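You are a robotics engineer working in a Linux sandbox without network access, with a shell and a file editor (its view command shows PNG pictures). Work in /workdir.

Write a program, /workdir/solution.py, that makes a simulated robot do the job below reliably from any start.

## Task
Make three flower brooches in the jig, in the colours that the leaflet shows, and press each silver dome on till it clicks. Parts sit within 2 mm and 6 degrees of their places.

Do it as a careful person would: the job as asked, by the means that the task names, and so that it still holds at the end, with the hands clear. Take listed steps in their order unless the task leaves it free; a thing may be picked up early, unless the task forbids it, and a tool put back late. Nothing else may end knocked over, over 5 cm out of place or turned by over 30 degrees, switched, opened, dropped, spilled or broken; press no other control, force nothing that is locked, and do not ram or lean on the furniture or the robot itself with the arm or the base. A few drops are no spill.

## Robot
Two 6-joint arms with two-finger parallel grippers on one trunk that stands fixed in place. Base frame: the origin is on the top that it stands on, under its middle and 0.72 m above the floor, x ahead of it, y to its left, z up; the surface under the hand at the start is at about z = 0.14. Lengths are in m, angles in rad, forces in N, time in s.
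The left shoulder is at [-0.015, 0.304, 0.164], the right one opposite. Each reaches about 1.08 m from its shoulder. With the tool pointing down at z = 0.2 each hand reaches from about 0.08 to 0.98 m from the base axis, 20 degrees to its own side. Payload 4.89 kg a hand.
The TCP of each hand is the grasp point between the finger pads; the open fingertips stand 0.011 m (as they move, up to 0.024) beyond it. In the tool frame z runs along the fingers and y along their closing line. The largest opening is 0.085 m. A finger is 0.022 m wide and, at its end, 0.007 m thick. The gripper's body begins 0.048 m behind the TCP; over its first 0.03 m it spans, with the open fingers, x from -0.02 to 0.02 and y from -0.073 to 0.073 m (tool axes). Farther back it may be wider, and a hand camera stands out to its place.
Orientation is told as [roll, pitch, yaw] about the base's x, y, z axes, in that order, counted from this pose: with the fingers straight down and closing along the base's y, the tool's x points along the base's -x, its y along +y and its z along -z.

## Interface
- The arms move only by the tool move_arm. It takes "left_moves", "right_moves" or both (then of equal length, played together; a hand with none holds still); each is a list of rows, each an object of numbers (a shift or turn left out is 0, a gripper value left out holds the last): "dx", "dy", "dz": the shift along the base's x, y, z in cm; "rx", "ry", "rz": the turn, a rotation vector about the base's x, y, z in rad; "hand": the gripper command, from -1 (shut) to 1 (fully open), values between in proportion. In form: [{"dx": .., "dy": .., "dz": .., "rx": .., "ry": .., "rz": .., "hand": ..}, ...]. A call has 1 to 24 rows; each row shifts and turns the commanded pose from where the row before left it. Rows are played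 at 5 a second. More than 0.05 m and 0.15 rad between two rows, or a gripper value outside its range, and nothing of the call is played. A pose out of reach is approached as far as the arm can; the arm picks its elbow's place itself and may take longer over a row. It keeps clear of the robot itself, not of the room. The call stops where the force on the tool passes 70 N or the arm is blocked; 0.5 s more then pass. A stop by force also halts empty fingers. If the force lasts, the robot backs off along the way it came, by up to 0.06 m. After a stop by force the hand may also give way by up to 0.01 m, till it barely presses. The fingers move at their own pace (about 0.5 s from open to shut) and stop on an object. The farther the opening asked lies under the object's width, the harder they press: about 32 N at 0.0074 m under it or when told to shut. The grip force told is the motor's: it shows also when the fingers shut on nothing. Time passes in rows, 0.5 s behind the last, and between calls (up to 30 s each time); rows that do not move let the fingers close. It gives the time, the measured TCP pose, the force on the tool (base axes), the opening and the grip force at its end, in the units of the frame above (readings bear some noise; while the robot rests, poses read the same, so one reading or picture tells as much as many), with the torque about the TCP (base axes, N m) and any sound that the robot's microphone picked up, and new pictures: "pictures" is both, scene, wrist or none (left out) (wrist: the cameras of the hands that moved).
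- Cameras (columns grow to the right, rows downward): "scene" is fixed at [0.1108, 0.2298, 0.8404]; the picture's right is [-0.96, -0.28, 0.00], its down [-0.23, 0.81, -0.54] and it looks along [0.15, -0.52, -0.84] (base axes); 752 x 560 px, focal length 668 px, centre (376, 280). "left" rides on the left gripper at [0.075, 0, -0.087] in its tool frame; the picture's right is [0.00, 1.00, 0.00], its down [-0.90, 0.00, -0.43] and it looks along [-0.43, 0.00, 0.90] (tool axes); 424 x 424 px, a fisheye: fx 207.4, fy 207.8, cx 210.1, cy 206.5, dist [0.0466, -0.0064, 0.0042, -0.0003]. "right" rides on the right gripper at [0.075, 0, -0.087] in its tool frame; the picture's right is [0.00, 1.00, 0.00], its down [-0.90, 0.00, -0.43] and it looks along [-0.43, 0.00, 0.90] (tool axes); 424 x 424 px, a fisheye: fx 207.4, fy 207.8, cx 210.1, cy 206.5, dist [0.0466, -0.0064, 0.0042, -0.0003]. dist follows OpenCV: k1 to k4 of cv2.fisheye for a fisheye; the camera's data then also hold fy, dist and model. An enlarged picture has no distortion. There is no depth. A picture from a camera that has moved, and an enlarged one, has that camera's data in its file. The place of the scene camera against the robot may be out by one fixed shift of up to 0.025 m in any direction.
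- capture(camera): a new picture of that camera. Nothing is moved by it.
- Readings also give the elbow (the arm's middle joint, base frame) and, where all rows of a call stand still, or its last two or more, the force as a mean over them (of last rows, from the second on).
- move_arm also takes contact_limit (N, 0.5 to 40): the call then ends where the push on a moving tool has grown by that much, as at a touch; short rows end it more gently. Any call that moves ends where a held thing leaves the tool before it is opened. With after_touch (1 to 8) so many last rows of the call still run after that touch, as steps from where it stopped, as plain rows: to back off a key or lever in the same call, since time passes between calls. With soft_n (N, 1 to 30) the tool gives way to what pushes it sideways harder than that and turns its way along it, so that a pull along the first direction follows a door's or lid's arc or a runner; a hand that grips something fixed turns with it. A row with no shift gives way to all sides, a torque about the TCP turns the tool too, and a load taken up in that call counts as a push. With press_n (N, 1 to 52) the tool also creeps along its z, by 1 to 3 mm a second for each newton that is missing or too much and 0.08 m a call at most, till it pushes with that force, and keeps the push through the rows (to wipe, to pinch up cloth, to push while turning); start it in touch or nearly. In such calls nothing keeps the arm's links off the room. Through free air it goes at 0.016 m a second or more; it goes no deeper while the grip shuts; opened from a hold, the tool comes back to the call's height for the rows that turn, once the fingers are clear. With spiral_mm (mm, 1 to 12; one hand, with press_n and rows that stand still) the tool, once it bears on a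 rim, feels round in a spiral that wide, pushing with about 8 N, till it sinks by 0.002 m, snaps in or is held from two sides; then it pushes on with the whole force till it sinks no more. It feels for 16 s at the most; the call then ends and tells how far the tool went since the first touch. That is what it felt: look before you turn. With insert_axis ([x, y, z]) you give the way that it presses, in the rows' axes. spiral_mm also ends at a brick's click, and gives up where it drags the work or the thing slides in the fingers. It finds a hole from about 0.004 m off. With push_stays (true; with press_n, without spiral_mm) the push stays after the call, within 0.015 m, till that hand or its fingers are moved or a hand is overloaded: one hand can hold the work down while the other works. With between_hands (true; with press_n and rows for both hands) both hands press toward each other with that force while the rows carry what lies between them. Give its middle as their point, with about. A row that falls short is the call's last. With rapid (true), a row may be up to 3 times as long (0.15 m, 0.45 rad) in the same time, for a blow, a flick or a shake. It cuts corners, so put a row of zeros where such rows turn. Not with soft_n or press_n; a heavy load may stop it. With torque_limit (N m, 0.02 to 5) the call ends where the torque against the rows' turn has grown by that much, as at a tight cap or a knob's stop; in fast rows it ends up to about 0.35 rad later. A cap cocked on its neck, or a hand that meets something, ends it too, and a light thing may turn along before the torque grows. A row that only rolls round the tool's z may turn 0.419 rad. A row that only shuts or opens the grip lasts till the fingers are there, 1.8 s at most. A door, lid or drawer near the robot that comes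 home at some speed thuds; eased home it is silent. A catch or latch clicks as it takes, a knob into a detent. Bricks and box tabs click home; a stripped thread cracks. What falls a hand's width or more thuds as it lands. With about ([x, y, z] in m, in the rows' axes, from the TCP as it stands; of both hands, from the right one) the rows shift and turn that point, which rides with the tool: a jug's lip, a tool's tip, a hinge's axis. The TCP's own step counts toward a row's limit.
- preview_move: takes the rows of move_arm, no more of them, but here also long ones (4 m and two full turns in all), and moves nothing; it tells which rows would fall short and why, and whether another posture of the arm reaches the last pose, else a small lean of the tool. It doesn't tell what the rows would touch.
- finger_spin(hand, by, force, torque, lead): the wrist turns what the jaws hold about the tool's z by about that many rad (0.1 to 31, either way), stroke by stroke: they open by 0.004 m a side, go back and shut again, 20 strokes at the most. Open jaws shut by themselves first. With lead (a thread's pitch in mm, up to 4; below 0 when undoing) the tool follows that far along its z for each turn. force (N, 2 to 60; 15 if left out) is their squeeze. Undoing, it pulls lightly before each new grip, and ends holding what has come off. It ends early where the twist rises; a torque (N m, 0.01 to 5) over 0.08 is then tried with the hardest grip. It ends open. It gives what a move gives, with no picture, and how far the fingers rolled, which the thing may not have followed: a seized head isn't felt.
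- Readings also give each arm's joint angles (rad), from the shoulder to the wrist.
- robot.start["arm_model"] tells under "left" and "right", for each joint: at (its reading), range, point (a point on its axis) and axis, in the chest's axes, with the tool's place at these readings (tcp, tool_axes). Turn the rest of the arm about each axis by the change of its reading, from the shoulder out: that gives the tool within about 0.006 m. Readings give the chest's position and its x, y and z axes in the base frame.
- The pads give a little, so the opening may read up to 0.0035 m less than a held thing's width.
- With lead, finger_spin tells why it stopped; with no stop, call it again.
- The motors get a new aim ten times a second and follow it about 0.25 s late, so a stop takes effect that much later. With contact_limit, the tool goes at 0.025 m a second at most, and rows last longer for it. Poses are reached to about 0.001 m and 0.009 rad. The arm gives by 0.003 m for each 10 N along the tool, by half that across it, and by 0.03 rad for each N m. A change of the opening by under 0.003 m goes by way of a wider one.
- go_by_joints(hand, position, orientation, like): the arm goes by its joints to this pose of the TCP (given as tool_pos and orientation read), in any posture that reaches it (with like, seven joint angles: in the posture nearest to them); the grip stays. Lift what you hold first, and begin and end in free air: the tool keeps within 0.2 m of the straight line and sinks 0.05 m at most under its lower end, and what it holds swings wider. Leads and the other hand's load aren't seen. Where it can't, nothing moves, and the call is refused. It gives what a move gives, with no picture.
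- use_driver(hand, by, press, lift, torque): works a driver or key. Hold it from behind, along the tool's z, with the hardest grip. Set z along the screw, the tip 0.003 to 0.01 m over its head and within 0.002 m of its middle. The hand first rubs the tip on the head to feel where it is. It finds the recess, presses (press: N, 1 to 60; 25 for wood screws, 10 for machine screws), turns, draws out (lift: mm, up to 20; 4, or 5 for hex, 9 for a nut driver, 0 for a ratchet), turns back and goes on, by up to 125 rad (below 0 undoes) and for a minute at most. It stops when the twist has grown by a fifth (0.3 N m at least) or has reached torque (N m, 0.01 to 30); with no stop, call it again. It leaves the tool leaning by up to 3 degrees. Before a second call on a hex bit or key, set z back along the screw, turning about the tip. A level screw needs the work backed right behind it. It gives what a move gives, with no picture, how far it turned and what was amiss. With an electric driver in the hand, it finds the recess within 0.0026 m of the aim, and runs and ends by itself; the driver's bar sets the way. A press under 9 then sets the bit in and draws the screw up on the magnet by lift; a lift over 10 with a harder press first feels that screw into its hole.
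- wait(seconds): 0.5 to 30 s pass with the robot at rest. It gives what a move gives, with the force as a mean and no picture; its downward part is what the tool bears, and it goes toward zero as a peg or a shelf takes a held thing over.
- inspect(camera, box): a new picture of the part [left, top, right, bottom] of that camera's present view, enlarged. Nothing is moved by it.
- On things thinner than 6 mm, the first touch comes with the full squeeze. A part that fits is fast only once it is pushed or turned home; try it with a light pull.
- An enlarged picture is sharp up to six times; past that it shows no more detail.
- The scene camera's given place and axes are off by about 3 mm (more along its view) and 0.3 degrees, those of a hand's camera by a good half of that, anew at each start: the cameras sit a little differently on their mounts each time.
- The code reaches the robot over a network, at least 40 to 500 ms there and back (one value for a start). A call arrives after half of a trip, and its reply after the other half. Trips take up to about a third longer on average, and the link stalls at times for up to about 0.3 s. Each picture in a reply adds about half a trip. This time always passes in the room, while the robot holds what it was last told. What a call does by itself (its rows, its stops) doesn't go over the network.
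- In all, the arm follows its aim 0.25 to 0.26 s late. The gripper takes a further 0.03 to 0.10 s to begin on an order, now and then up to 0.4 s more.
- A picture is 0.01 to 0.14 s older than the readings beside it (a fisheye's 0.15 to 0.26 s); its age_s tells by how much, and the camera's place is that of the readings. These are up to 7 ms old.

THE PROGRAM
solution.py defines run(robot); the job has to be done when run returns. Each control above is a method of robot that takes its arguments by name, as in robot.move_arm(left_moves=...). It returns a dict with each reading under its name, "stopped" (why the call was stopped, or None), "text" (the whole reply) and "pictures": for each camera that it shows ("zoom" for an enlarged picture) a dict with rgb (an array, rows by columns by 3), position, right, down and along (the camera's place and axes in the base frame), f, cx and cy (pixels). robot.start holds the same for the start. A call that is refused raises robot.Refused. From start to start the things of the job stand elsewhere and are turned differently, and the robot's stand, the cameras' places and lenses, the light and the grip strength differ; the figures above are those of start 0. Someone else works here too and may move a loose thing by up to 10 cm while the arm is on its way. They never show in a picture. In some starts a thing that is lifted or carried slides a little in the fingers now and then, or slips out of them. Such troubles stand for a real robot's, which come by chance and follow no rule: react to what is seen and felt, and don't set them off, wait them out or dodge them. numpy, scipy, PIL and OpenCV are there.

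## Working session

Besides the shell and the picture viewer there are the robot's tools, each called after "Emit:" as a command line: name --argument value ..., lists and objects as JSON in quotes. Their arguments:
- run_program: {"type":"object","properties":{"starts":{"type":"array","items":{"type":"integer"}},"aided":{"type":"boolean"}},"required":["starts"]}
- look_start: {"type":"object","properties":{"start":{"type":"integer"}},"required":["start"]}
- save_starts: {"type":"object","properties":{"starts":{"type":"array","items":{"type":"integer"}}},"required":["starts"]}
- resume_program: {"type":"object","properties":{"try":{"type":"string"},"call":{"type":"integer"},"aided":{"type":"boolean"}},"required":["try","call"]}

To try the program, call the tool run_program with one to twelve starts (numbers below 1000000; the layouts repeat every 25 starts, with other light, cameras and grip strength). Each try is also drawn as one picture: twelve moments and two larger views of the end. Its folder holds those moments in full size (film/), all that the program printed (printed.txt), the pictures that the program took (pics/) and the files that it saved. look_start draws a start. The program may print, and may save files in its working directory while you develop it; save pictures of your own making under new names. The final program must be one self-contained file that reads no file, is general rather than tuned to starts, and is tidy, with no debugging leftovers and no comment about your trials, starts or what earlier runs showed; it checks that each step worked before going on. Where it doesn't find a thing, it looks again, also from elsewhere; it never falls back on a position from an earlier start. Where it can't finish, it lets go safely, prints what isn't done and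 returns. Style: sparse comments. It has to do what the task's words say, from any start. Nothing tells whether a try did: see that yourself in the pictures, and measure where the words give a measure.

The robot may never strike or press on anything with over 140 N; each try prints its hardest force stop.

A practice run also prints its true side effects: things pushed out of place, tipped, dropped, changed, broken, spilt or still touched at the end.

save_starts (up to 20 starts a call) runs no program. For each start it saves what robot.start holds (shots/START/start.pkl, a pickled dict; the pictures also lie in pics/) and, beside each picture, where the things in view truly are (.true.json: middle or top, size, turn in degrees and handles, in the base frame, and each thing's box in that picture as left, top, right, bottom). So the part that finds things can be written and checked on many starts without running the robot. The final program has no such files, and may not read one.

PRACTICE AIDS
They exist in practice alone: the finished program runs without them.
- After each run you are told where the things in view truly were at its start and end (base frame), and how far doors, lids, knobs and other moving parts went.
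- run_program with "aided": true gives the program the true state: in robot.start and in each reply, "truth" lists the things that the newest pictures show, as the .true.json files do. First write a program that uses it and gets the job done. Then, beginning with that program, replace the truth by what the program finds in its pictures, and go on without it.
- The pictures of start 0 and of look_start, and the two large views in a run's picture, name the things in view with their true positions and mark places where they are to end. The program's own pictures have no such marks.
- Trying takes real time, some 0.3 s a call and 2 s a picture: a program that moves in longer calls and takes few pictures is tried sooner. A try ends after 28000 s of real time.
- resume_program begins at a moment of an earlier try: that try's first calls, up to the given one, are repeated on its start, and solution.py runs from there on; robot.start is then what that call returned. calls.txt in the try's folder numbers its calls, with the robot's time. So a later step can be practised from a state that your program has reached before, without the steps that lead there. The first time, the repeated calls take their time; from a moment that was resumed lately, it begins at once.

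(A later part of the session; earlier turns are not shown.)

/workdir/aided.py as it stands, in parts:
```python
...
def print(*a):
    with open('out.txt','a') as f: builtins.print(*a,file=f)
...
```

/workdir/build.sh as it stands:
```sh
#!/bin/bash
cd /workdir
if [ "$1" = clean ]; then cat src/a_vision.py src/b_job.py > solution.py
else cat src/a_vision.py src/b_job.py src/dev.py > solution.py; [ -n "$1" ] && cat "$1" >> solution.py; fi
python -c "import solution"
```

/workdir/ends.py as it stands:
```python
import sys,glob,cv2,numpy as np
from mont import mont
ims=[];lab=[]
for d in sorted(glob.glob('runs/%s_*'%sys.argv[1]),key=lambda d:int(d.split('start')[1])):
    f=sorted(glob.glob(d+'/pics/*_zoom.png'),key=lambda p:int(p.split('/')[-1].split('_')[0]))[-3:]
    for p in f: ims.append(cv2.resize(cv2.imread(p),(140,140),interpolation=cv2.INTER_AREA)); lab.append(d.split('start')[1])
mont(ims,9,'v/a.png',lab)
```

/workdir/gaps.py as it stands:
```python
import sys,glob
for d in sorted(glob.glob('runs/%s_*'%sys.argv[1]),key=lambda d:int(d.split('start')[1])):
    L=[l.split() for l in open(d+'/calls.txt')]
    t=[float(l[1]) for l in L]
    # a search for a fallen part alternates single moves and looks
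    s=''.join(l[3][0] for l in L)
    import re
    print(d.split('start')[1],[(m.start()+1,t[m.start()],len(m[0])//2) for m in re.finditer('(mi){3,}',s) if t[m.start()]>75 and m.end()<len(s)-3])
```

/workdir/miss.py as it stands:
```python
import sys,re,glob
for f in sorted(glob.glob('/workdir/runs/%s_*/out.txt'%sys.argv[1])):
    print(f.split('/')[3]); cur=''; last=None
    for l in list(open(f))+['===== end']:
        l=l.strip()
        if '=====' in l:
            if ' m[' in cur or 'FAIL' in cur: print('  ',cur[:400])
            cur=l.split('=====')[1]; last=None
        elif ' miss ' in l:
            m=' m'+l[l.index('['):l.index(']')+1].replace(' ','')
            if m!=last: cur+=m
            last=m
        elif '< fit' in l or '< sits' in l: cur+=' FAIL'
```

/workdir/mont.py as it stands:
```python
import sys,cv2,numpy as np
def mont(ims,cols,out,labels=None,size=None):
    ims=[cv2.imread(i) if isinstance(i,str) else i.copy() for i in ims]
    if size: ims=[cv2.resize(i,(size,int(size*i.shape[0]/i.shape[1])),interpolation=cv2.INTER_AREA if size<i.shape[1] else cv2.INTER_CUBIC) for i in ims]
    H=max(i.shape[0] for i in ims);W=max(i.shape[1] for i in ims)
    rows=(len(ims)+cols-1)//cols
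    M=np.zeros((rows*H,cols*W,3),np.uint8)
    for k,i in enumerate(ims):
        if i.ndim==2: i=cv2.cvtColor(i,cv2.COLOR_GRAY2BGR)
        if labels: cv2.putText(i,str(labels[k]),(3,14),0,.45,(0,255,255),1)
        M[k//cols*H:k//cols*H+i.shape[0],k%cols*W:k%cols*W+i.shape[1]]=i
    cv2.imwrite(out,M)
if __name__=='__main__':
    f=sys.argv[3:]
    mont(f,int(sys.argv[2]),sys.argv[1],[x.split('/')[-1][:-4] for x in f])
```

Emit:
run_program --starts '[2102,2406,2508,731]'

```text
start 2102: the program ran to its end; ended at 582 s after 472 calls; force stops 0; side effects: none; picture: runs/033_start2102/film.png
truly, at the start (base frame, m): brooch back middle [0.312, -0.144, 0.016], turned -31.0 degrees; large flower button middle [0.416, -0.221, 0.004], turned 19.0 degrees; small flower button middle [0.17, -0.387, 0.004], turned 4.0 degrees; brooch back middle [0.166, -0.136, 0.016], turned 177.0 degrees; large flower button middle [0.445, -0.107, 0.004], turned -178.0 degrees; small flower button middle [0.327, -0.555, 0.004], turned -176.0 degrees; brooch back middle [0.141, -0.184, 0.016], turned -36.0 degrees; large flower button middle [0.139, -0.311, 0.004], turned 70.0 degrees; small flower button middle [0.209, -0.577, 0.004], turned -176.0 degrees; centre dome middle [0.423, -0.353, 0.006], turned -156.0 degrees; centre dome middle [0.476, -0.19, 0.006], turned -73.0 degrees; centre dome middle [0.217, -0.49, 0.006], turned -13.0 degrees; brooch leaflet middle [0.611, -0.32, 0.133], turned -92.0 degrees; thumb nut middle [0.41, 0.0, 0.008], turned 180.0 degrees; press spindle middle [0.425, 0.095, 0.044], turned 180.0 degrees; spindle block middle [0.425, 0.095, 0.02], turned -90.0 degrees
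truly, at the end (base frame, m): brooch back middle [0.335, -0.431, 0.026], turned -79.0 degrees; large flower button middle [0.335, -0.281, 0.023], turned -21.0 degrees; small flower button middle [0.335, -0.281, 0.031], turned -20.0 degrees; large flower button middle [0.333, -0.355, 0.023], turned -165.0 degrees; small flower button middle [0.333, -0.355, 0.031], turned -165.0 degrees; large flower button middle [0.335, -0.43, 0.023], turned 54.0 degrees; small flower button middle [0.334, -0.432, 0.031], turned -91.0 degrees; centre dome middle [0.335, -0.431, 0.041], turned -167.0 degrees; centre dome middle [0.334, -0.28, 0.041], turned -93.0 degrees; centre dome middle [0.334, -0.355, 0.041], turned 9.0 degrees; brooch jig middle [0.327, -0.355, 0.008], turned -90.0 degrees; brooch leaflet middle [0.611, -0.32, 0.133], turned -92.0 degrees; press bridge middle [0.42, 0.425, 0.01], turned -90.0 degrees; ram plate middle [0.335, 0.425, 0.006], turned -90.0 degrees; thumb nut middle [0.335, 0.0, 0.008], turned 180.0 degrees; thumb nut middle [0.41, 0.0, 0.008], turned 180.0 degrees
truly, parts that move: top chest drawer slides from 0 (shut) to 313 (open) mm: 0 at the start, 0 to 0 on the way, 0 at the end
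calls 472 pics 114 cpu 20 layers [4, 4, 4]

start 2406: the program ran to its end; ended at 564 s after 507 calls; force stops 0; side effects: none; picture: runs/033_start2406/film.png
truly, at the start (base frame, m): brooch back middle [0.303, -0.083, 0.016], turned 60.0 degrees; large flower button middle [0.432, -0.207, 0.004], turned 81.0 degrees; small flower button middle [0.309, -0.416, 0.004], turned -60.0 degrees; brooch back middle [0.215, -0.453, 0.016], turned 176.0 degrees; large flower button middle [0.438, -0.103, 0.004], turned -122.0 degrees; small flower button middle [0.465, -0.425, 0.004], turned 94.0 degrees; brooch back middle [0.054, -0.162, 0.016], turned 133.0 degrees; large flower button middle [0.315, -0.018, 0.004], turned 83.0 degrees; small flower button middle [0.249, -0.336, 0.004], turned 159.0 degrees; centre dome middle [0.207, -0.095, 0.006], turned 172.0 degrees; centre dome middle [0.361, -0.405, 0.006], turned -112.0 degrees; centre dome middle [0.449, -0.289, 0.006], turned -89.0 degrees; top chest drawer middle [0.473, -0.87, 0.014], slid to 0.0 (shut 0.0, open 0.313); brooch leaflet middle [0.621, -0.295, 0.133], turned -90.0 degrees; hand vacuum middle [0.63, -0.869, 0.216], turned -86.0 degrees; thumb nut middle [0.41, 0.1, 0.008], turned -180.0 degrees
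truly, at the end (base frame, m): brooch back middle [0.333, -0.256, 0.026], turned 12.0 degrees; large flower button middle [0.335, -0.18, 0.023], turned 57.0 degrees; small flower button middle [0.335, -0.182, 0.031], turned -90.0 degrees; brooch back middle [0.334, -0.33, 0.026], turned -168.0 degrees; large flower button middle [0.332, -0.256, 0.023], turned -161.0 degrees; small flower button middle [0.334, -0.255, 0.031], turned 55.0 degrees; large flower button middle [0.335, -0.331, 0.023], turned -19.0 degrees; small flower button middle [0.334, -0.33, 0.031], turned 125.0 degrees; centre dome middle [0.335, -0.181, 0.041], turned 107.0 degrees; centre dome middle [0.334, -0.33, 0.041], turned -112.0 degrees; centre dome middle [0.333, -0.256, 0.041], turned -107.0 degrees; brooch jig middle [0.327, -0.255, 0.008], turned -90.0 degrees; brooch leaflet middle [0.621, -0.295, 0.133], turned -90.0 degrees; press bridge middle [0.42, 0.525, 0.01], turned -90.0 degrees; ram plate middle [0.335, 0.525, 0.006], turned -90.0 degrees; die spring middle [0.25, 0.475, 0.026], turned -90.0 degrees
truly, parts that move: top chest drawer slides from 0 (shut) to 313 (open) mm: 0 at the start, 0 to 0 on the way, 0 at the end
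calls 507 pics 106 cpu 18 layers [4, 4, 4]

start 2508: the program ran to its end; ended at 816 s after 562 calls; force stops 0; side effects: none; picture: runs/033_start2508/film.png
truly, at the start (base frame, m): brooch back middle [0.246, -0.361, 0.016], turned -57.0 degrees; large flower button middle [0.567, -0.018, 0.004], turned 29.0 degrees; small flower button middle [0.3, -0.401, 0.004], turned 0.0 degrees; brooch back middle [0.363, -0.42, 0.016], turned 136.0 degrees; large flower button middle [0.423, -0.133, 0.004], turned -42.0 degrees; small flower button middle [0.219, -0.28, 0.004], turned -176.0 degrees; brooch back middle [0.106, -0.308, 0.016], turned 176.0 degrees; large flower button middle [0.326, -0.012, 0.004], turned -175.0 degrees; small flower button middle [0.213, -0.204, 0.004], turned -159.0 degrees; centre dome middle [0.421, -0.289, 0.006], turned -143.0 degrees; centre dome middle [0.427, -0.21, 0.006], turned -36.0 degrees; centre dome middle [0.104, -0.169, 0.006], turned -7.0 degrees; thumb nut middle [0.41, 0.1, 0.008], turned -180.0 degrees; press spindle middle [0.425, 0.195, 0.044], turned -180.0 degrees; thumb nut middle [0.335, 0.1, 0.008], turned -180.0 degrees; top chest drawer middle [0.473, -0.87, 0.014], slid to 0.0 (shut 0.0, open 0.313)
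truly, at the end (base frame, m): brooch back middle [0.335, -0.255, 0.026], turned -80.0 degrees; large flower button middle [0.335, -0.18, 0.023], turned 53.0 degrees; small flower button middle [0.335, -0.181, 0.031], turned -19.0 degrees; brooch back middle [0.334, -0.33, 0.026], turned 123.0 degrees; large flower button middle [0.335, -0.256, 0.023], turned -93.0 degrees; small flower button middle [0.335, -0.254, 0.031], turned 124.0 degrees; large flower button middle [0.333, -0.329, 0.023], turned 123.0 degrees; small flower button middle [0.333, -0.33, 0.031], turned 126.0 degrees; centre dome middle [0.334, -0.33, 0.041], turned -163.0 degrees; centre dome middle [0.335, -0.255, 0.041], turned -68.0 degrees; centre dome middle [0.334, -0.18, 0.041], turned -89.0 degrees; brooch jig middle [0.327, -0.255, 0.008], turned -90.0 degrees; brooch leaflet middle [0.616, -0.3, 0.133], turned -92.0 degrees; press bridge middle [0.42, 0.525, 0.01], turned -90.0 degrees; ram plate middle [0.335, 0.525, 0.006], turned -90.0 degrees; die spring middle [0.25, 0.475, 0.026], turned -90.0 degrees
truly, parts that move: top chest drawer slides from 0 (shut) to 313 (open) mm: 0 at the start, 0 to 0 on the way, 0 at the end
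calls 562 pics 116 cpu 21 layers [4, 4, 4]

start 731: the program ran to its end; ended at 658 s after 464 calls; force stops 0; side effects: none; picture: runs/033_start731/film.png
truly, at the start (base frame, m): brooch back middle [0.303, -0.083, 0.016], turned 60.0 degrees; large flower button middle [0.432, -0.207, 0.004], turned 81.0 degrees; small flower button middle [0.309, -0.416, 0.004], turned -60.0 degrees; brooch back middle [0.215, -0.453, 0.016], turned 176.0 degrees; large flower button middle [0.438, -0.103, 0.004], turned -122.0 degrees; small flower button middle [0.465, -0.425, 0.004], turned 94.0 degrees; brooch back middle [0.054, -0.162, 0.016], turned 133.0 degrees; large flower button middle [0.315, -0.018, 0.004], turned 83.0 degrees; small flower button middle [0.249, -0.336, 0.004], turned 159.0 degrees; centre dome middle [0.207, -0.095, 0.006], turned 172.0 degrees; centre dome middle [0.361, -0.405, 0.006], turned -112.0 degrees; centre dome middle [0.449, -0.289, 0.006], turned -89.0 degrees; thumb nut middle [0.41, 0.1, 0.008], turned -180.0 degrees; press spindle middle [0.425, 0.195, 0.044], turned -180.0 degrees; thumb nut middle [0.335, 0.1, 0.008], turned -180.0 degrees; brooch leaflet middle [0.621, -0.295, 0.133], turned -90.0 degrees
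truly, at the end (base frame, m): brooch back middle [0.334, -0.255, 0.026], turned 8.0 degrees; large flower button middle [0.335, -0.18, 0.023], turned 54.0 degrees; small flower button middle [0.335, -0.181, 0.031], turned -18.0 degrees; brooch back middle [0.334, -0.33, 0.026], turned -169.0 degrees; large flower button middle [0.333, -0.256, 0.023], turned -161.0 degrees; small flower button middle [0.334, -0.255, 0.031], turned 55.0 degrees; brooch back middle [0.334, -0.181, 0.026], turned 56.0 degrees; large flower button middle [0.335, -0.329, 0.023], turned 55.0 degrees; small flower button middle [0.334, -0.329, 0.031], turned 127.0 degrees; centre dome middle [0.334, -0.181, 0.041], turned 107.0 degrees; centre dome middle [0.334, -0.33, 0.041], turned -108.0 degrees; centre dome middle [0.334, -0.255, 0.041], turned -106.0 degrees; brooch jig middle [0.327, -0.255, 0.008], turned -90.0 degrees; brooch leaflet middle [0.621, -0.295, 0.133], turned -90.0 degrees; press bridge middle [0.42, 0.525, 0.01], turned -90.0 degrees; ram plate middle [0.335, 0.525, 0.006], turned -90.0 degrees
calls 464 pics 111 cpu 20 layers [4, 4, 4]
```

```bash
cd /workdir && python miss.py 033
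```

```text
033_start2102
    back 1 m[-0.0,0.2,15.6] m[0.7,-1.7,16.1]
033_start2406
    back 0 m[-1.0,-0.5,15.0] m[-0.9,0.7,15.1] m[1.1,-0.8,16.0] m[0.6,-0.6,15.9]
    back 1 m[1.4,0.6,15.8]
    back 2 m[0.3,0.1,15.9] m[-1.5,-1.0,15.2] m[-1.7,0.2,15.1] m[-1.2,0.5,15.7] m[-2.6,-1.2,15.3]
033_start2508
    back 0 m[0.1,0.8,14.5] m[0.2,0.7,14.8]
    back 1 m[-0.6,-0.0,15.5] m[1.0,0.1,16.0] m[0.5,-1.2,15.9] m[-0.8,1.3,15.6]
    back 2 m[-0.7,0.4,15.0] m[0.6,0.8,15.8] m[-1.1,-0.1,15.0] m[-0.3,-2.1,15.7] m[0.7,-0.4,15.6] m[-0.8,-0.3,14.9]
    large flower 1 m[1.2,0.3,42.5]
    small flower 2 m[1.2,1.4,41.4]
033_start731
    back 0 m[0.0,0.2,15.1] m[-0.2,-0.6,15.2] m[1.1,-0.3,15.9]
    back 1 m[0.4,-0.1,15.0]
    back 2 m[-1.0,0.4,14.7] m[0.4,0.5,16.3]
```

```bash
cd /workdir && ./build.sh clean && cp solution.py old/solution_clean_034.py && md5sum solution.py && diff solution.py old/solution_clean_031.py | head -40; grep -n -E "open\(|pickle|print\(|truth" solution.py
```

```text
e65b8ab1d26239ee08820803b7283902  solution.py
453,457c453,456
< def next_aim(misses, rim, play=.0007, chamfer=.0022):
<     """The likeliest place of a hole, given where a part has met its rim: the nearer it was, the deeper it sank."""
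<     spots = lattice(5 * play, play / 3).reshape(-1, 3)
<     odds = np.exp(-(apart(spots, (0, 0)) / (2.5 * play)) ** 2)
<     rims = [np.full(len(spots), rim)]
---
> def next_aim(misses, play=.0007):
>     """The likeliest place of a hole, given where a part has met its rim."""
>     spots = lattice(4 * play, play / 3).reshape(-1, 3)
>     odds = np.exp(-(apart(spots, (0, 0)) / (2 * play)) ** 2)
460,461d458
<         rims.append(miss[2] + np.maximum(chamfer - apart(spots, miss), 0))
<     odds /= (1 + ((rims - np.mean(rims, 0)) / .0004) ** 2).prod(0)
1049c1046
<             arm.settle(goal + next_aim(misses, kind.entry), yaw, contact_limit=4)
---
>             arm.settle(goal + next_aim(misses), yaw, contact_limit=4)
1066c1063
<             arm.settle(goal + next_aim(misses, kind.entry), yaw, within=.0008, contact_limit=4)
---
>             arm.settle(goal + next_aim(misses), yaw, within=.0008, contact_limit=4)
1179:                    print(f'Brooch {index + 1} is not done: {reason}.')
1200:        print(f'The brooches are not done: {reason}.')
```

Emit:
run_program --starts '[4000,4101,4204,4307,4409,4510,4612,4714,4817,4921,5023,5124]'

```text
start 4000: the program ran to its end; ended at 491 s after 429 calls; force stops 0; side effects: none; picture: runs/034_start4000/film.png
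truly, at the start (base frame, m): brooch back middle [0.251, -0.404, 0.016], turned -13.0 degrees; large flower button middle [0.275, 0.038, 0.004], turned 17.0 degrees; small flower button middle [0.429, -0.444, 0.004], turned 180.0 degrees; brooch back middle [0.199, -0.392, 0.016], turned -103.0 degrees; large flower button middle [0.152, -0.24, 0.004], turned -30.0 degrees; small flower button middle [0.481, -0.223, 0.004], turned -108.0 degrees; brooch back middle [0.407, -0.367, 0.016], turned 84.0 degrees; large flower button middle [0.305, -0.061, 0.004], turned -118.0 degrees; small flower button middle [0.225, -0.297, 0.004], turned 33.0 degrees; centre dome middle [0.192, -0.113, 0.006], turned 20.0 degrees; centre dome middle [0.4, -0.094, 0.006], turned -44.0 degrees; centre dome middle [0.31, -0.519, 0.006], turned -148.0 degrees; thumb nut middle [0.41, 0.1, 0.008], turned -180.0 degrees; press spindle middle [0.425, 0.195, 0.044], turned -180.0 degrees; thumb nut middle [0.335, 0.1, 0.008], turned -180.0 degrees; spindle block middle [0.425, 0.195, 0.02], turned -90.0 degrees
truly, at the end (base frame, m): brooch back middle [0.334, -0.255, 0.026], turned -19.0 degrees; large flower button middle [0.335, -0.181, 0.023], turned -91.0 degrees; small flower button middle [0.334, -0.18, 0.031], turned -162.0 degrees; brooch back middle [0.335, -0.18, 0.026], turned -120.0 degrees; large flower button middle [0.334, -0.256, 0.023], turned -89.0 degrees; small flower button middle [0.333, -0.255, 0.031], turned -161.0 degrees; brooch back middle [0.335, -0.329, 0.026], turned 76.0 degrees; large flower button middle [0.334, -0.33, 0.023], turned -162.0 degrees; small flower button middle [0.336, -0.329, 0.031], turned -18.0 degrees; centre dome middle [0.335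, -0.18, 0.041], turned -43.0 degrees; centre dome middle [0.334, -0.255, 0.041], turned -87.0 degrees; centre dome middle [0.335, -0.329, 0.041], turned -85.0 degrees; brooch jig middle [0.327, -0.255, 0.008], turned -90.0 degrees; brooch leaflet middle [0.628, -0.274, 0.133], turned -90.0 degrees; press bridge middle [0.42, 0.525, 0.01], turned -90.0 degrees; ram plate middle [0.335, 0.525, 0.006], turned -90.0 degrees
truly, parts that move: top chest drawer slides from 0 (shut) to 313 (open) mm: 0 at the start, 0 to 0 on the way, 0 at the end

start 4101: the program ran to its end; ended at 654 s after 469 calls; force stops 0; side effects: none; picture: runs/034_start4101/film.png
truly, at the start (base frame, m): brooch back middle [0.395, -0.241, 0.016], turned -79.0 degrees; large flower button middle [0.376, 0.081, 0.004], turned -106.0 degrees; small flower button middle [0.205, -0.227, 0.004], turned 167.0 degrees; brooch back middle [0.123, -0.163, 0.016], turned -164.0 degrees; large flower button middle [0.285, -0.027, 0.004], turned 168.0 degrees; small flower button middle [0.463, -0.175, 0.004], turned -23.0 degrees; brooch back middle [0.225, -0.302, 0.016], turned 118.0 degrees; large flower button middle [0.148, -0.313, 0.004], turned -86.0 degrees; small flower button middle [0.464, -0.417, 0.004], turned -134.0 degrees; centre dome middle [0.341, -0.055, 0.006], turned -14.0 degrees; centre dome middle [0.219, -0.104, 0.006], turned 164.0 degrees; centre dome middle [0.27, -0.495, 0.006], turned -34.0 degrees; hand vacuum middle [0.63, -0.819, 0.216], turned -86.0 degrees; brooch leaflet middle [0.619, -0.131, 0.133], turned -90.0 degrees; brooch jig middle [0.327, -0.205, 0.008], turned -90.0 degrees; top chest drawer middle [0.473, -0.82, 0.014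], slid to 0.0 (shut 0.0, open 0.313)
truly, at the end (base frame, m): brooch back middle [0.334, -0.281, 0.026], turned -96.0 degrees; large flower button middle [0.334, -0.131, 0.023], turned -163.0 degrees; small flower button middle [0.335, -0.13, 0.031], turned 123.0 degrees; brooch back middle [0.335, -0.131, 0.026], turned 123.0 degrees; large flower button middle [0.334, -0.205, 0.023], turned 125.0 degrees; small flower button middle [0.335, -0.207, 0.031], turned -91.0 degrees; brooch back middle [0.335, -0.206, 0.026], turned 78.0 degrees; large flower button middle [0.334, -0.281, 0.023], turned -161.0 degrees; small flower button middle [0.334, -0.281, 0.031], turned -161.0 degrees; centre dome middle [0.335, -0.206, 0.041], turned -68.0 degrees; centre dome middle [0.334, -0.281, 0.041], turned 102.0 degrees; centre dome middle [0.335, -0.131, 0.041], turned -77.0 degrees; brooch jig middle [0.327, -0.205, 0.008], turned -90.0 degrees; brooch leaflet middle [0.619, -0.131, 0.133], turned -90.0 degrees; press base middle [0.335, 0.375, 0.068], turned -90.0 degrees; press leaflet middle [0.619, 0.395, 0.133], turned -90.0 degrees
truly, parts that move: top chest drawer slides from 0 (shut) to 313 (open) mm: 0 at the start, 0 to 0 on the way, 0 at the end

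start 4204: the program ran to its end; ended at 602 s after 449 calls; force stops 0; side effects: none; picture: runs/034_start4204/film.png
truly, at the start (base frame, m): brooch back middle [0.229, -0.43, 0.016], turned -154.0 degrees; large flower button middle [0.176, -0.503, 0.004], turned -8.0 degrees; small flower button middle [0.125, -0.581, 0.004], turned -47.0 degrees; brooch back middle [0.482, -0.278, 0.016], turned 137.0 degrees; large flower button middle [0.049, -0.236, 0.004], turned 59.0 degrees; small flower button middle [0.455, -0.353, 0.004], turned -76.0 degrees; brooch back middle [0.245, -0.205, 0.016], turned -146.0 degrees; large flower button middle [0.179, -0.275, 0.004], turned -155.0 degrees; small flower button middle [0.451, -0.573, 0.004], turned -72.0 degrees; centre dome middle [0.227, -0.158, 0.006], turned -177.0 degrees; centre dome middle [0.42, -0.412, 0.006], turned -145.0 degrees; centre dome middle [0.413, -0.147, 0.006], turned -55.0 degrees; press spindle middle [0.425, 0.095, 0.044], turned 180.0 degrees; thumb nut middle [0.41, 0.0, 0.008], turned 180.0 degrees; spindle block middle [0.425, 0.095, 0.02], turned -90.0 degrees; thumb nut middle [0.335, 0.0, 0.008], turned 180.0 degrees
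truly, at the end (base frame, m): brooch back middle [0.334, -0.431, 0.026], turned -154.0 degrees; large flower button middle [0.335, -0.281, 0.023], turned -17.0 degrees; small flower button middle [0.334, -0.281, 0.031], turned -17.0 degrees; brooch back middle [0.333, -0.355, 0.026], turned 124.0 degrees; large flower button middle [0.334, -0.356, 0.023], turned -19.0 degrees; small flower button middle [0.333, -0.356, 0.031], turned -91.0 degrees; brooch back middle [0.334, -0.281, 0.026], turned 169.0 degrees; large flower button middle [0.333, -0.43, 0.023], turned 129.0 degrees; small flower button middle [0.335, -0.431, 0.031], turned -17.0 degrees; centre dome middle [0.334, -0.281, 0.041], turned 125.0 degrees; centre dome middle [0.334, -0.431, 0.041], turned -144.0 degrees; centre dome middle [0.333, -0.355, 0.041], turned -94.0 degrees; brooch jig middle [0.327, -0.355, 0.008], turned -90.0 degrees; brooch leaflet middle [0.619, -0.355, 0.133], turned -90.0 degrees; press bridge middle [0.42, 0.425, 0.01], turned -90.0 degrees; ram plate middle [0.335, 0.425, 0.006], turned -90.0 degrees

start 4307: the program ran to its end; ended at 826 s after 539 calls; force stops 0; side effects: none; picture: runs/034_start4307/film.png
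truly, at the start (base frame, m): brooch back middle [0.465, -0.331, 0.016], turned 87.0 degrees; large flower button middle [0.259, -0.014, 0.004], turned -140.0 degrees; small flower button middle [0.235, -0.397, 0.004], turned 38.0 degrees; brooch back middle [0.196, -0.286, 0.016], turned -4.0 degrees; large flower button middle [0.064, -0.121, 0.004], turned -60.0 degrees; small flower button middle [0.462, -0.233, 0.004], turned -93.0 degrees; brooch back middle [0.47, -0.387, 0.016], turned -58.0 degrees; large flower button middle [0.269, 0.073, 0.004], turned 49.0 degrees; small flower button middle [0.195, -0.209, 0.004], turned 11.0 degrees; centre dome middle [0.257, -0.233, 0.006], turned -41.0 degrees; centre dome middle [0.42, -0.162, 0.006], turned 155.0 degrees; centre dome middle [0.332, -0.055, 0.006], turned 62.0 degrees; brooch leaflet middle [0.616, -0.141, 0.133], turned -92.0 degrees; hand vacuum middle [0.63, -0.819, 0.216], turned -86.0 degrees; brooch jig middle [0.327, -0.205, 0.008], turned -90.0 degrees; thumb nut middle [0.41, 0.15, 0.008], turned 180.0 degrees
truly, at the end (base frame, m): brooch back middle [0.333, -0.281, 0.026], turned 79.0 degrees; large flower button middle [0.333, -0.131, 0.023], turned -164.0 degrees; small flower button middle [0.334, -0.13, 0.031], turned 52.0 degrees; brooch back middle [0.335, -0.206, 0.026], turned -57.0 degrees; large flower button middle [0.334, -0.206, 0.023], turned -162.0 degrees; small flower button middle [0.335, -0.207, 0.031], turned -90.0 degrees; brooch back middle [0.334, -0.131, 0.026], turned -87.0 degrees; large flower button middle [0.335, -0.281, 0.023], turned -19.0 degrees; small flower button middle [0.334, -0.282, 0.031], turned -90.0 degrees; centre dome middle [0.333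, -0.281, 0.041], turned -73.0 degrees; centre dome middle [0.335, -0.206, 0.041], turned 118.0 degrees; centre dome middle [0.334, -0.131, 0.041], turned 8.0 degrees; brooch jig middle [0.327, -0.205, 0.008], turned -90.0 degrees; brooch leaflet middle [0.616, -0.141, 0.133], turned -92.0 degrees; press base middle [0.335, 0.375, 0.068], turned -90.0 degrees; press leaflet middle [0.619, 0.395, 0.133], turned -90.0 degrees

start 4409: the program ran to its end; ended at 458 s after 375 calls; force stops 0; side effects: none; picture: runs/034_start4409/film.png
truly, at the start (base frame, m): brooch back middle [0.474, -0.191, 0.016], turned 179.0 degrees; large flower button middle [0.399, -0.124, 0.004], turned -178.0 degrees; small flower button middle [0.429, -0.263, 0.004], turned -105.0 degrees; brooch back middle [0.222, -0.254, 0.016], turned 81.0 degrees; large flower button middle [0.112, -0.017, 0.004], turned 135.0 degrees; small flower button middle [0.24, -0.198, 0.004], turned -127.0 degrees; brooch back middle [0.411, -0.416, 0.016], turned 176.0 degrees; large flower button middle [0.258, -0.011, 0.004], turned 101.0 degrees; small flower button middle [0.413, -0.342, 0.004], turned -160.0 degrees; centre dome middle [0.19, -0.304, 0.006], turned -171.0 degrees; centre dome middle [0.338, -0.007, 0.006], turned -17.0 degrees; centre dome middle [0.358, -0.066, 0.006], turned -103.0 degrees; brooch leaflet middle [0.627, -0.205, 0.133], turned -92.0 degrees; thumb nut middle [0.41, 0.1, 0.008], turned -180.0 degrees; press spindle middle [0.425, 0.195, 0.044], turned -180.0 degrees; thumb nut middle [0.335, 0.1, 0.008], turned -180.0 degrees
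truly, at the end (base frame, m): brooch back middle [0.334, -0.255, 0.026], turned 150.0 degrees; large flower button middle [0.333, -0.18, 0.023], turned 124.0 degrees; small flower button middle [0.334, -0.181, 0.031], turned -92.0 degrees; brooch back middle [0.334, -0.18, 0.026], turned 33.0 degrees; large flower button middle [0.334, -0.254, 0.023], turned 55.0 degrees; small flower button middle [0.333, -0.256, 0.031], turned -163.0 degrees; brooch back middle [0.333, -0.331, 0.026], turned 172.0 degrees; large flower button middle [0.334, -0.33, 0.023], turned 52.0 degrees; small flower button middle [0.332, -0.331, 0.031], turned -164.0 degrees; centre dome middle [0.333, -0.331, 0.041], turned 143.0 degrees; centre dome middle [0.334, -0.18, 0.041], turned -74.0 degrees; centre dome middle [0.334, -0.255, 0.041], turned -152.0 degrees; brooch jig middle [0.327, -0.255, 0.008], turned -90.0 degrees; brooch leaflet middle [0.627, -0.205, 0.133], turned -92.0 degrees; press bridge middle [0.42, 0.525, 0.01], turned -90.0 degrees; ram plate middle [0.335, 0.525, 0.006], turned -90.0 degrees

start 4510: the program ran to its end; ended at 611 s after 473 calls; force stops 0; side effects: none; picture: runs/034_start4510/film.png
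truly, at the start (base frame, m): brooch back middle [0.104, -0.122, 0.016], turned 82.0 degrees; large flower button middle [0.356, -0.037, 0.004], turned -8.0 degrees; small flower button middle [0.188, -0.211, 0.004], turned -175.0 degrees; brooch back middle [0.276, -0.4, 0.016], turned 15.0 degrees; large flower button middle [0.45, -0.041, 0.004], turned 108.0 degrees; small flower button middle [0.249, -0.335, 0.004], turned 120.0 degrees; brooch back middle [0.338, -0.4, 0.016], turned 157.0 degrees; large flower button middle [0.268, 0.027, 0.004], turned -141.0 degrees; small flower button middle [0.24, -0.05, 0.004], turned -115.0 degrees; centre dome middle [0.454, 0.075, 0.006], turned 65.0 degrees; centre dome middle [0.472, -0.139, 0.006], turned 90.0 degrees; centre dome middle [0.39, -0.341, 0.006], turned -94.0 degrees; brooch leaflet middle [0.62, -0.171, 0.133], turned -92.0 degrees; thumb nut middle [0.41, 0.15, 0.008], turned -180.0 degrees; press spindle middle [0.425, 0.245, 0.044], turned -180.0 degrees; thumb nut middle [0.335, 0.15, 0.008], turned -180.0 degrees
truly, at the end (base frame, m): brooch back middle [0.335, -0.13, 0.026], turned 9.0 degrees; large flower button middle [0.336, -0.131, 0.023], turned -16.0 degrees; small flower button middle [0.335, -0.13, 0.031], turned 128.0 degrees; brooch back middle [0.333, -0.205, 0.026], turned 12.0 degrees; large flower button middle [0.334, -0.204, 0.023], turned 56.0 degrees; small flower button middle [0.332, -0.205, 0.031], turned 126.0 degrees; brooch back middle [0.333, -0.279, 0.026], turned 148.0 degrees; large flower button middle [0.333, -0.28, 0.023], turned -165.0 degrees; small flower button middle [0.333, -0.28, 0.031], turned -165.0 degrees; centre dome middle [0.335, -0.13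, 0.041], turned 3.0 degrees; centre dome middle [0.333, -0.205, 0.041], turned 70.0 degrees; centre dome middle [0.333, -0.279, 0.041], turned -106.0 degrees; brooch jig middle [0.327, -0.205, 0.008], turned -90.0 degrees; brooch leaflet middle [0.62, -0.171, 0.133], turned -92.0 degrees; press base middle [0.335, 0.375, 0.068], turned -90.0 degrees; press leaflet middle [0.619, 0.395, 0.133], turned -90.0 degrees

start 4612: the program ran to its end; ended at 532 s after 424 calls; force stops 0; side effects: none; picture: runs/034_start4612/film.png
truly, at the start (base frame, m): brooch back middle [0.292, -0.068, 0.016], turned 42.0 degrees; large flower button middle [0.433, -0.189, 0.004], turned 127.0 degrees; small flower button middle [0.185, -0.433, 0.004], turned 49.0 degrees; brooch back middle [0.088, -0.306, 0.016], turned 15.0 degrees; large flower button middle [0.394, 0.003, 0.004], turned -123.0 degrees; small flower button middle [0.405, -0.381, 0.004], turned 178.0 degrees; brooch back middle [0.427, -0.276, 0.016], turned 80.0 degrees; large flower button middle [0.473, -0.002, 0.004], turned -84.0 degrees; small flower button middle [0.206, -0.22, 0.004], turned -96.0 degrees; centre dome middle [0.368, -0.461, 0.006], turned 155.0 degrees; centre dome middle [0.268, -0.521, 0.006], turned -21.0 degrees; centre dome middle [0.262, -0.21, 0.006], turned 109.0 degrees; thumb nut middle [0.41, 0.1, 0.008], turned -180.0 degrees; brooch leaflet middle [0.619, -0.255, 0.133], turned -90.0 degrees; press spindle middle [0.425, 0.195, 0.044], turned -180.0 degrees; thumb nut middle [0.335, 0.1, 0.008], turned -180.0 degrees
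truly, at the end (base frame, m): brooch back middle [0.334, -0.255, 0.026], turned -11.0 degrees; large flower button middle [0.334, -0.179, 0.023], turned 55.0 degrees; small flower button middle [0.334, -0.18, 0.031], turned 55.0 degrees; brooch back middle [0.334, -0.18, 0.026], turned -19.0 degrees; large flower button middle [0.333, -0.255, 0.023], turned -161.0 degrees; small flower button middle [0.334, -0.255, 0.031], turned -161.0 degrees; brooch back middle [0.334, -0.329, 0.026], turned 56.0 degrees; large flower button middle [0.334, -0.329, 0.023], turned -161.0 degrees; small flower button middle [0.334, -0.33, 0.031], turned -160.0 degrees; centre dome middle [0.334, -0.255, 0.041], turned 164.0 degrees; centre dome middle [0.334, -0.18, 0.041], turned -47.0 degrees; centre dome middle [0.334, -0.329, 0.041], turned 94.0 degrees; brooch jig middle [0.327, -0.255, 0.008], turned -90.0 degrees; brooch leaflet middle [0.619, -0.255, 0.133], turned -90.0 degrees; press bridge middle [0.42, 0.525, 0.01], turned -90.0 degrees; ram plate middle [0.335, 0.525, 0.006], turned -90.0 degrees

start 4714: the program ran to its end; ended at 672 s after 517 calls; force stops 0; side effects: none; picture: runs/034_start4714/film.png
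truly, at the start (base frame, m): brooch back middle [0.182, -0.262, 0.016], turned -26.0 degrees; large flower button middle [0.465, -0.105, 0.004], turned -49.0 degrees; small flower button middle [0.182, -0.335, 0.004], turned 71.0 degrees; brooch back middle [0.259, -0.042, 0.016], turned 177.0 degrees; large flower button middle [0.479, -0.323, 0.004], turned -140.0 degrees; small flower button middle [0.209, -0.2, 0.004], turned 28.0 degrees; brooch back middle [0.464, -0.24, 0.016], turned 141.0 degrees; large flower button middle [0.127, -0.184, 0.004], turned -176.0 degrees; small flower button middle [0.363, -0.462, 0.004], turned 40.0 degrees; centre dome middle [0.227, -0.141, 0.006], turned 130.0 degrees; centre dome middle [0.325, -0.024, 0.006], turned 40.0 degrees; centre dome middle [0.191, -0.53, 0.006], turned -115.0 degrees; thumb nut middle [0.41, 0.1, 0.008], turned -180.0 degrees; thumb nut middle [0.335, 0.1, 0.008], turned -180.0 degrees; press spindle middle [0.425, 0.195, 0.044], turned -180.0 degrees; top chest drawer middle [0.473, -0.87, 0.014], slid to 0.0 (shut 0.0, open 0.313)
truly, at the end (base frame, m): brooch back middle [0.335, -0.179, 0.026], turned -80.0 degrees; large flower button middle [0.336, -0.18, 0.023], turned -19.0 degrees; small flower button middle [0.335, -0.18, 0.031], turned -91.0 degrees; brooch back middle [0.334, -0.256, 0.026], turned 118.0 degrees; large flower button middle [0.333, -0.256, 0.023], turned -161.0 degrees; small flower button middle [0.335, -0.256, 0.031], turned -17.0 degrees; brooch back middle [0.335, -0.33, 0.026], turned 120.0 degrees; large flower button middle [0.334, -0.329, 0.023], turned 125.0 degrees; small flower button middle [0.335, -0.329, 0.031], turned 54.0 degrees; centre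 dome middle [0.335, -0.33, 0.041], turned 72.0 degrees; centre dome middle [0.334, -0.256, 0.041], turned -15.0 degrees; centre dome middle [0.335, -0.179, 0.041], turned -139.0 degrees; brooch jig middle [0.327, -0.255, 0.008], turned -90.0 degrees; brooch leaflet middle [0.629, -0.312, 0.133], turned -89.0 degrees; press bridge middle [0.42, 0.525, 0.01], turned -90.0 degrees; ram plate middle [0.335, 0.525, 0.006], turned -90.0 degrees
truly, parts that move: top chest drawer slides from 0 (shut) to 313 (open) mm: 0 at the start, 0 to 0 on the way, 0 at the end

start 4817: the program ran to its end; ended at 555 s after 466 calls; force stops 0; side effects: none; picture: runs/034_start4817/film.png
truly, at the start (base frame, m): brooch back middle [0.221, -0.431, 0.016], turned 37.0 degrees; large flower button middle [0.406, -0.15, 0.004], turned -118.0 degrees; small flower button middle [0.418, -0.489, 0.004], turned 179.0 degrees; brooch back middle [0.105, -0.277, 0.016], turned -112.0 degrees; large flower button middle [0.178, -0.216, 0.004], turned 44.0 degrees; small flower button middle [0.464, -0.272, 0.004], turned 129.0 degrees; brooch back middle [0.475, -0.446, 0.016], turned 160.0 degrees; large flower button middle [0.308, -0.12, 0.004], turned 55.0 degrees; small flower button middle [0.132, -0.507, 0.004], turned -96.0 degrees; centre dome middle [0.484, -0.188, 0.006], turned -54.0 degrees; centre dome middle [0.19, -0.549, 0.006], turned -31.0 degrees; centre dome middle [0.262, -0.502, 0.006], turned -4.0 degrees; press spindle middle [0.425, 0.095, 0.044], turned -180.0 degrees; thumb nut middle [0.41, 0.0, 0.008], turned -180.0 degrees; spindle block middle [0.425, 0.095, 0.02], turned -90.0 degrees; thumb nut middle [0.335, 0.0, 0.008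], turned -180.0 degrees
truly, at the end (base frame, m): brooch back middle [0.333, -0.43, 0.026], turned 27.0 degrees; large flower button middle [0.332, -0.279, 0.023], turned -163.0 degrees; small flower button middle [0.332, -0.279, 0.031], turned -163.0 degrees; large flower button middle [0.335, -0.355, 0.023], turned -17.0 degrees; small flower button middle [0.334, -0.354, 0.031], turned 127.0 degrees; brooch back middle [0.334, -0.355, 0.026], turned 171.0 degrees; large flower button middle [0.334, -0.429, 0.023], turned 53.0 degrees; small flower button middle [0.334, -0.43, 0.031], turned -19.0 degrees; centre dome middle [0.334, -0.355, 0.041], turned -77.0 degrees; centre dome middle [0.333, -0.279, 0.041], turned 10.0 degrees; centre dome middle [0.333, -0.43, 0.041], turned 15.0 degrees; brooch jig middle [0.327, -0.355, 0.008], turned -90.0 degrees; brooch leaflet middle [0.626, -0.357, 0.133], turned -91.0 degrees; press bridge middle [0.42, 0.425, 0.01], turned -90.0 degrees; ram plate middle [0.335, 0.425, 0.006], turned -90.0 degrees; die spring middle [0.25, 0.45, 0.026], turned -90.0 degrees

start 4921: the program ran to its end; ended at 555 s after 454 calls; force stops 0; side effects: none; picture: runs/034_start4921/film.png
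truly, at the start (base frame, m): brooch back middle [0.4, -0.287, 0.016], turned -148.0 degrees; large flower button middle [0.372, -0.095, 0.004], turned -147.0 degrees; small flower button middle [0.236, -0.389, 0.004], turned -107.0 degrees; brooch back middle [0.456, -0.382, 0.016], turned -51.0 degrees; large flower button middle [0.442, -0.191, 0.004], turned -130.0 degrees; small flower button middle [0.134, -0.21, 0.004], turned 103.0 degrees; brooch back middle [0.245, -0.328, 0.016], turned 111.0 degrees; large flower button middle [0.247, -0.069, 0.004], turned 75.0 degrees; small flower button middle [0.33, -0.45, 0.004], turned 23.0 degrees; centre dome middle [0.468, -0.266, 0.006], turned 18.0 degrees; centre dome middle [0.097, -0.314, 0.006], turned 44.0 degrees; centre dome middle [0.343, -0.512, 0.006], turned -95.0 degrees; brooch leaflet middle [0.614, -0.276, 0.133], turned -92.0 degrees; top chest drawer middle [0.473, -0.87, 0.014], slid to 0.0 (shut 0.0, open 0.313); thumb nut middle [0.41, 0.1, 0.008], turned -180.0 degrees; press spindle middle [0.425, 0.195, 0.044], turned -180.0 degrees
truly, at the end (base frame, m): brooch back middle [0.333, -0.33, 0.026], turned -169.0 degrees; large flower button middle [0.332, -0.18, 0.023], turned -162.0 degrees; small flower button middle [0.333, -0.181, 0.031], turned -90.0 degrees; brooch back middle [0.333, -0.18, 0.026], turned -57.0 degrees; large flower button middle [0.332, -0.256, 0.023], turned -164.0 degrees; small flower button middle [0.334, -0.255, 0.031], turned 51.0 degrees; brooch back middle [0.333, -0.256, 0.026], turned 79.0 degrees; large flower button middle [0.334, -0.329, 0.023], turned 52.0 degrees; small flower button middle [0.334, -0.329, 0.031], turned 52.0 degrees;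 centre dome middle [0.333, -0.33, 0.041], turned 17.0 degrees; centre dome middle [0.333, -0.256, 0.041], turned 9.0 degrees; centre dome middle [0.333, -0.18, 0.041], turned -7.0 degrees; brooch jig middle [0.327, -0.255, 0.008], turned -90.0 degrees; brooch leaflet middle [0.614, -0.276, 0.133], turned -92.0 degrees; press bridge middle [0.42, 0.525, 0.01], turned -90.0 degrees; ram plate middle [0.335, 0.525, 0.006], turned -90.0 degrees
truly, parts that move: top chest drawer slides from 0 (shut) to 313 (open) mm: 0 at the start, 0 to 0 on the way, 0 at the end

start 5023: the program ran to its end; ended at 516 s after 445 calls; force stops 1, the hardest at 70 N; side effects: none; picture: runs/034_start5023/film.png
truly, at the start (base frame, m): brooch back middle [0.454, -0.361, 0.016], turned 68.0 degrees; large flower button middle [0.172, -0.195, 0.004], turned -122.0 degrees; small flower button middle [0.217, -0.473, 0.004], turned -179.0 degrees; brooch back middle [0.47, -0.236, 0.016], turned -80.0 degrees; large flower button middle [0.375, -0.019, 0.004], turned -100.0 degrees; small flower button middle [0.402, -0.281, 0.004], turned 37.0 degrees; brooch back middle [0.148, -0.3, 0.016], turned -26.0 degrees; large flower button middle [0.26, 0.03, 0.004], turned 35.0 degrees; small flower button middle [0.43, -0.484, 0.004], turned 43.0 degrees; centre dome middle [0.344, -0.441, 0.006], turned -27.0 degrees; centre dome middle [0.453, -0.428, 0.006], turned -37.0 degrees; centre dome middle [0.408, 0.042, 0.006], turned -21.0 degrees; thumb nut middle [0.41, 0.1, 0.008], turned -180.0 degrees; thumb nut middle [0.335, 0.1, 0.008], turned -180.0 degrees; press spindle middle [0.425, 0.195, 0.044], turned -180.0 degrees; die ring middle [0.255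, 0.105, 0.011], turned -90.0 degrees
truly, at the end (base frame, m): brooch back middle [0.335, -0.329, 0.026], turned 57.0 degrees; large flower button middle [0.333, -0.178, 0.023], turned 126.0 degrees; small flower button middle [0.333, -0.18, 0.031], turned -162.0 degrees; brooch back middle [0.333, -0.255, 0.026], turned -103.0 degrees; large flower button middle [0.332, -0.256, 0.023], turned -161.0 degrees; small flower button middle [0.334, -0.254, 0.031], turned 54.0 degrees; brooch back middle [0.334, -0.179, 0.026], turned -77.0 degrees; large flower button middle [0.336, -0.33, 0.023], turned -19.0 degrees; small flower button middle [0.336, -0.329, 0.031], turned 54.0 degrees; centre dome middle [0.335, -0.329, 0.041], turned -24.0 degrees; centre dome middle [0.333, -0.255, 0.041], turned -38.0 degrees; centre dome middle [0.334, -0.179, 0.041], turned -77.0 degrees; brooch jig middle [0.327, -0.255, 0.008], turned -90.0 degrees; brooch leaflet middle [0.619, -0.255, 0.133], turned -90.0 degrees; press bridge middle [0.42, 0.525, 0.01], turned -90.0 degrees; ram plate middle [0.335, 0.525, 0.006], turned -90.0 degrees

start 5124: the program ran to its end; ended at 613 s after 466 calls; force stops 0; side effects: none; picture: runs/034_start5124/film.png
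truly, at the start (base frame, m): brooch back middle [0.093, -0.169, 0.016], turned 74.0 degrees; large flower button middle [0.094, -0.311, 0.004], turned -127.0 degrees; small flower button middle [0.208, -0.324, 0.004], turned -123.0 degrees; brooch back middle [0.28, -0.565, 0.016], turned -8.0 degrees; large flower button middle [0.454, -0.355, 0.004], turned 146.0 degrees; small flower button middle [0.428, -0.456, 0.004], turned -99.0 degrees; brooch back middle [0.318, -0.178, 0.016], turned -113.0 degrees; large flower button middle [0.168, -0.229, 0.004], turned 95.0 degrees; small flower button middle [0.15, -0.565, 0.004], turned 151.0 degrees; centre dome middle [0.398, -0.285, 0.006], turned 133.0 degrees; centre dome middle [0.451, -0.238, 0.006], turned -152.0 degrees; centre dome middle [0.264, -0.488, 0.006], turned -133.0 degrees; press spindle middle [0.425, 0.095, 0.044], turned -180.0 degrees; thumb nut middle [0.41, 0.0, 0.008], turned -180.0 degrees; spindle block middle [0.425, 0.095, 0.02], turned -90.0 degrees; thumb nut middle [0.335, 0.0, 0.008], turned -180.0 degrees
truly, at the end (base frame, m): brooch back middle [0.334, -0.28, 0.026], turned -12.0 degrees; large flower button middle [0.333, -0.28, 0.023], turned -163.0 degrees; small flower button middle [0.333, -0.28, 0.031], turned -163.0 degrees; brooch back middle [0.333, -0.43, 0.026], turned 28.0 degrees; large flower button middle [0.334, -0.354, 0.023], turned 124.0 degrees; small flower button middle [0.334, -0.355, 0.031], turned -92.0 degrees; brooch back middle [0.334, -0.354, 0.026], turned -156.0 degrees; large flower button middle [0.334, -0.429, 0.023], turned 53.0 degrees; small flower button middle [0.333, -0.43, 0.031], turned -164.0 degrees; centre dome middle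 [0.334, -0.354, 0.041], turned 109.0 degrees; centre dome middle [0.334, -0.28, 0.041], turned -177.0 degrees; centre dome middle [0.333, -0.43, 0.041], turned -117.0 degrees; brooch jig middle [0.327, -0.355, 0.008], turned -90.0 degrees; press bridge middle [0.42, 0.425, 0.01], turned -90.0 degrees; brooch leaflet middle [0.623, -0.415, 0.133], turned -89.0 degrees; ram plate middle [0.335, 0.425, 0.006], turned -90.0 degrees
```

```bash
cd /workdir && cat runs/034_*/printed.txt | head -5; python gaps.py 034 | tr '\n' ';'; echo; awk '{printf "%s", substr($4,1,1)} END{print ""}' runs/034_start5023/calls.txt | python -c "
import sys,re
s=sys.stdin.read().strip()
print(' '.join('%d:%s'%(m.start()+1,re.sub(r'(.)\1{2,}',lambda k:'%s%d'%(k[1],len(k[0])),m[0])) for m in re.finditer('p[^p]*',s)))"; python ends.py 034
```

```text
4000 [];4101 [];4204 [];4307 [(165, 227.3, 3), (226, 332.5, 3), (248, 373.6, 3)];4409 [];4510 [];4612 [];4714 [(335, 405.6, 3), (349, 440.0, 3), (372, 483.7, 3)];4817 [];4921 [];5023 [];5124 [];
62:pm3im4im4im7i 85:pm3im4im4im13i 114:pm3im5im6 131:pmmim6im3im9i 156:pm3im4im4im8i 180:pm3im4im4im10i 206:pmmim4im6 221:pmmim4im3im11im6im4i 258:pm3im5im4im13i 288:pmmim5im3im7i 310:pm3im4im6 326:pmmim4im3im10i 350:pmmim4im3im9i 373:pm3im6im4im8i 399:pm3im4im4im9im8im4imimimimm
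```

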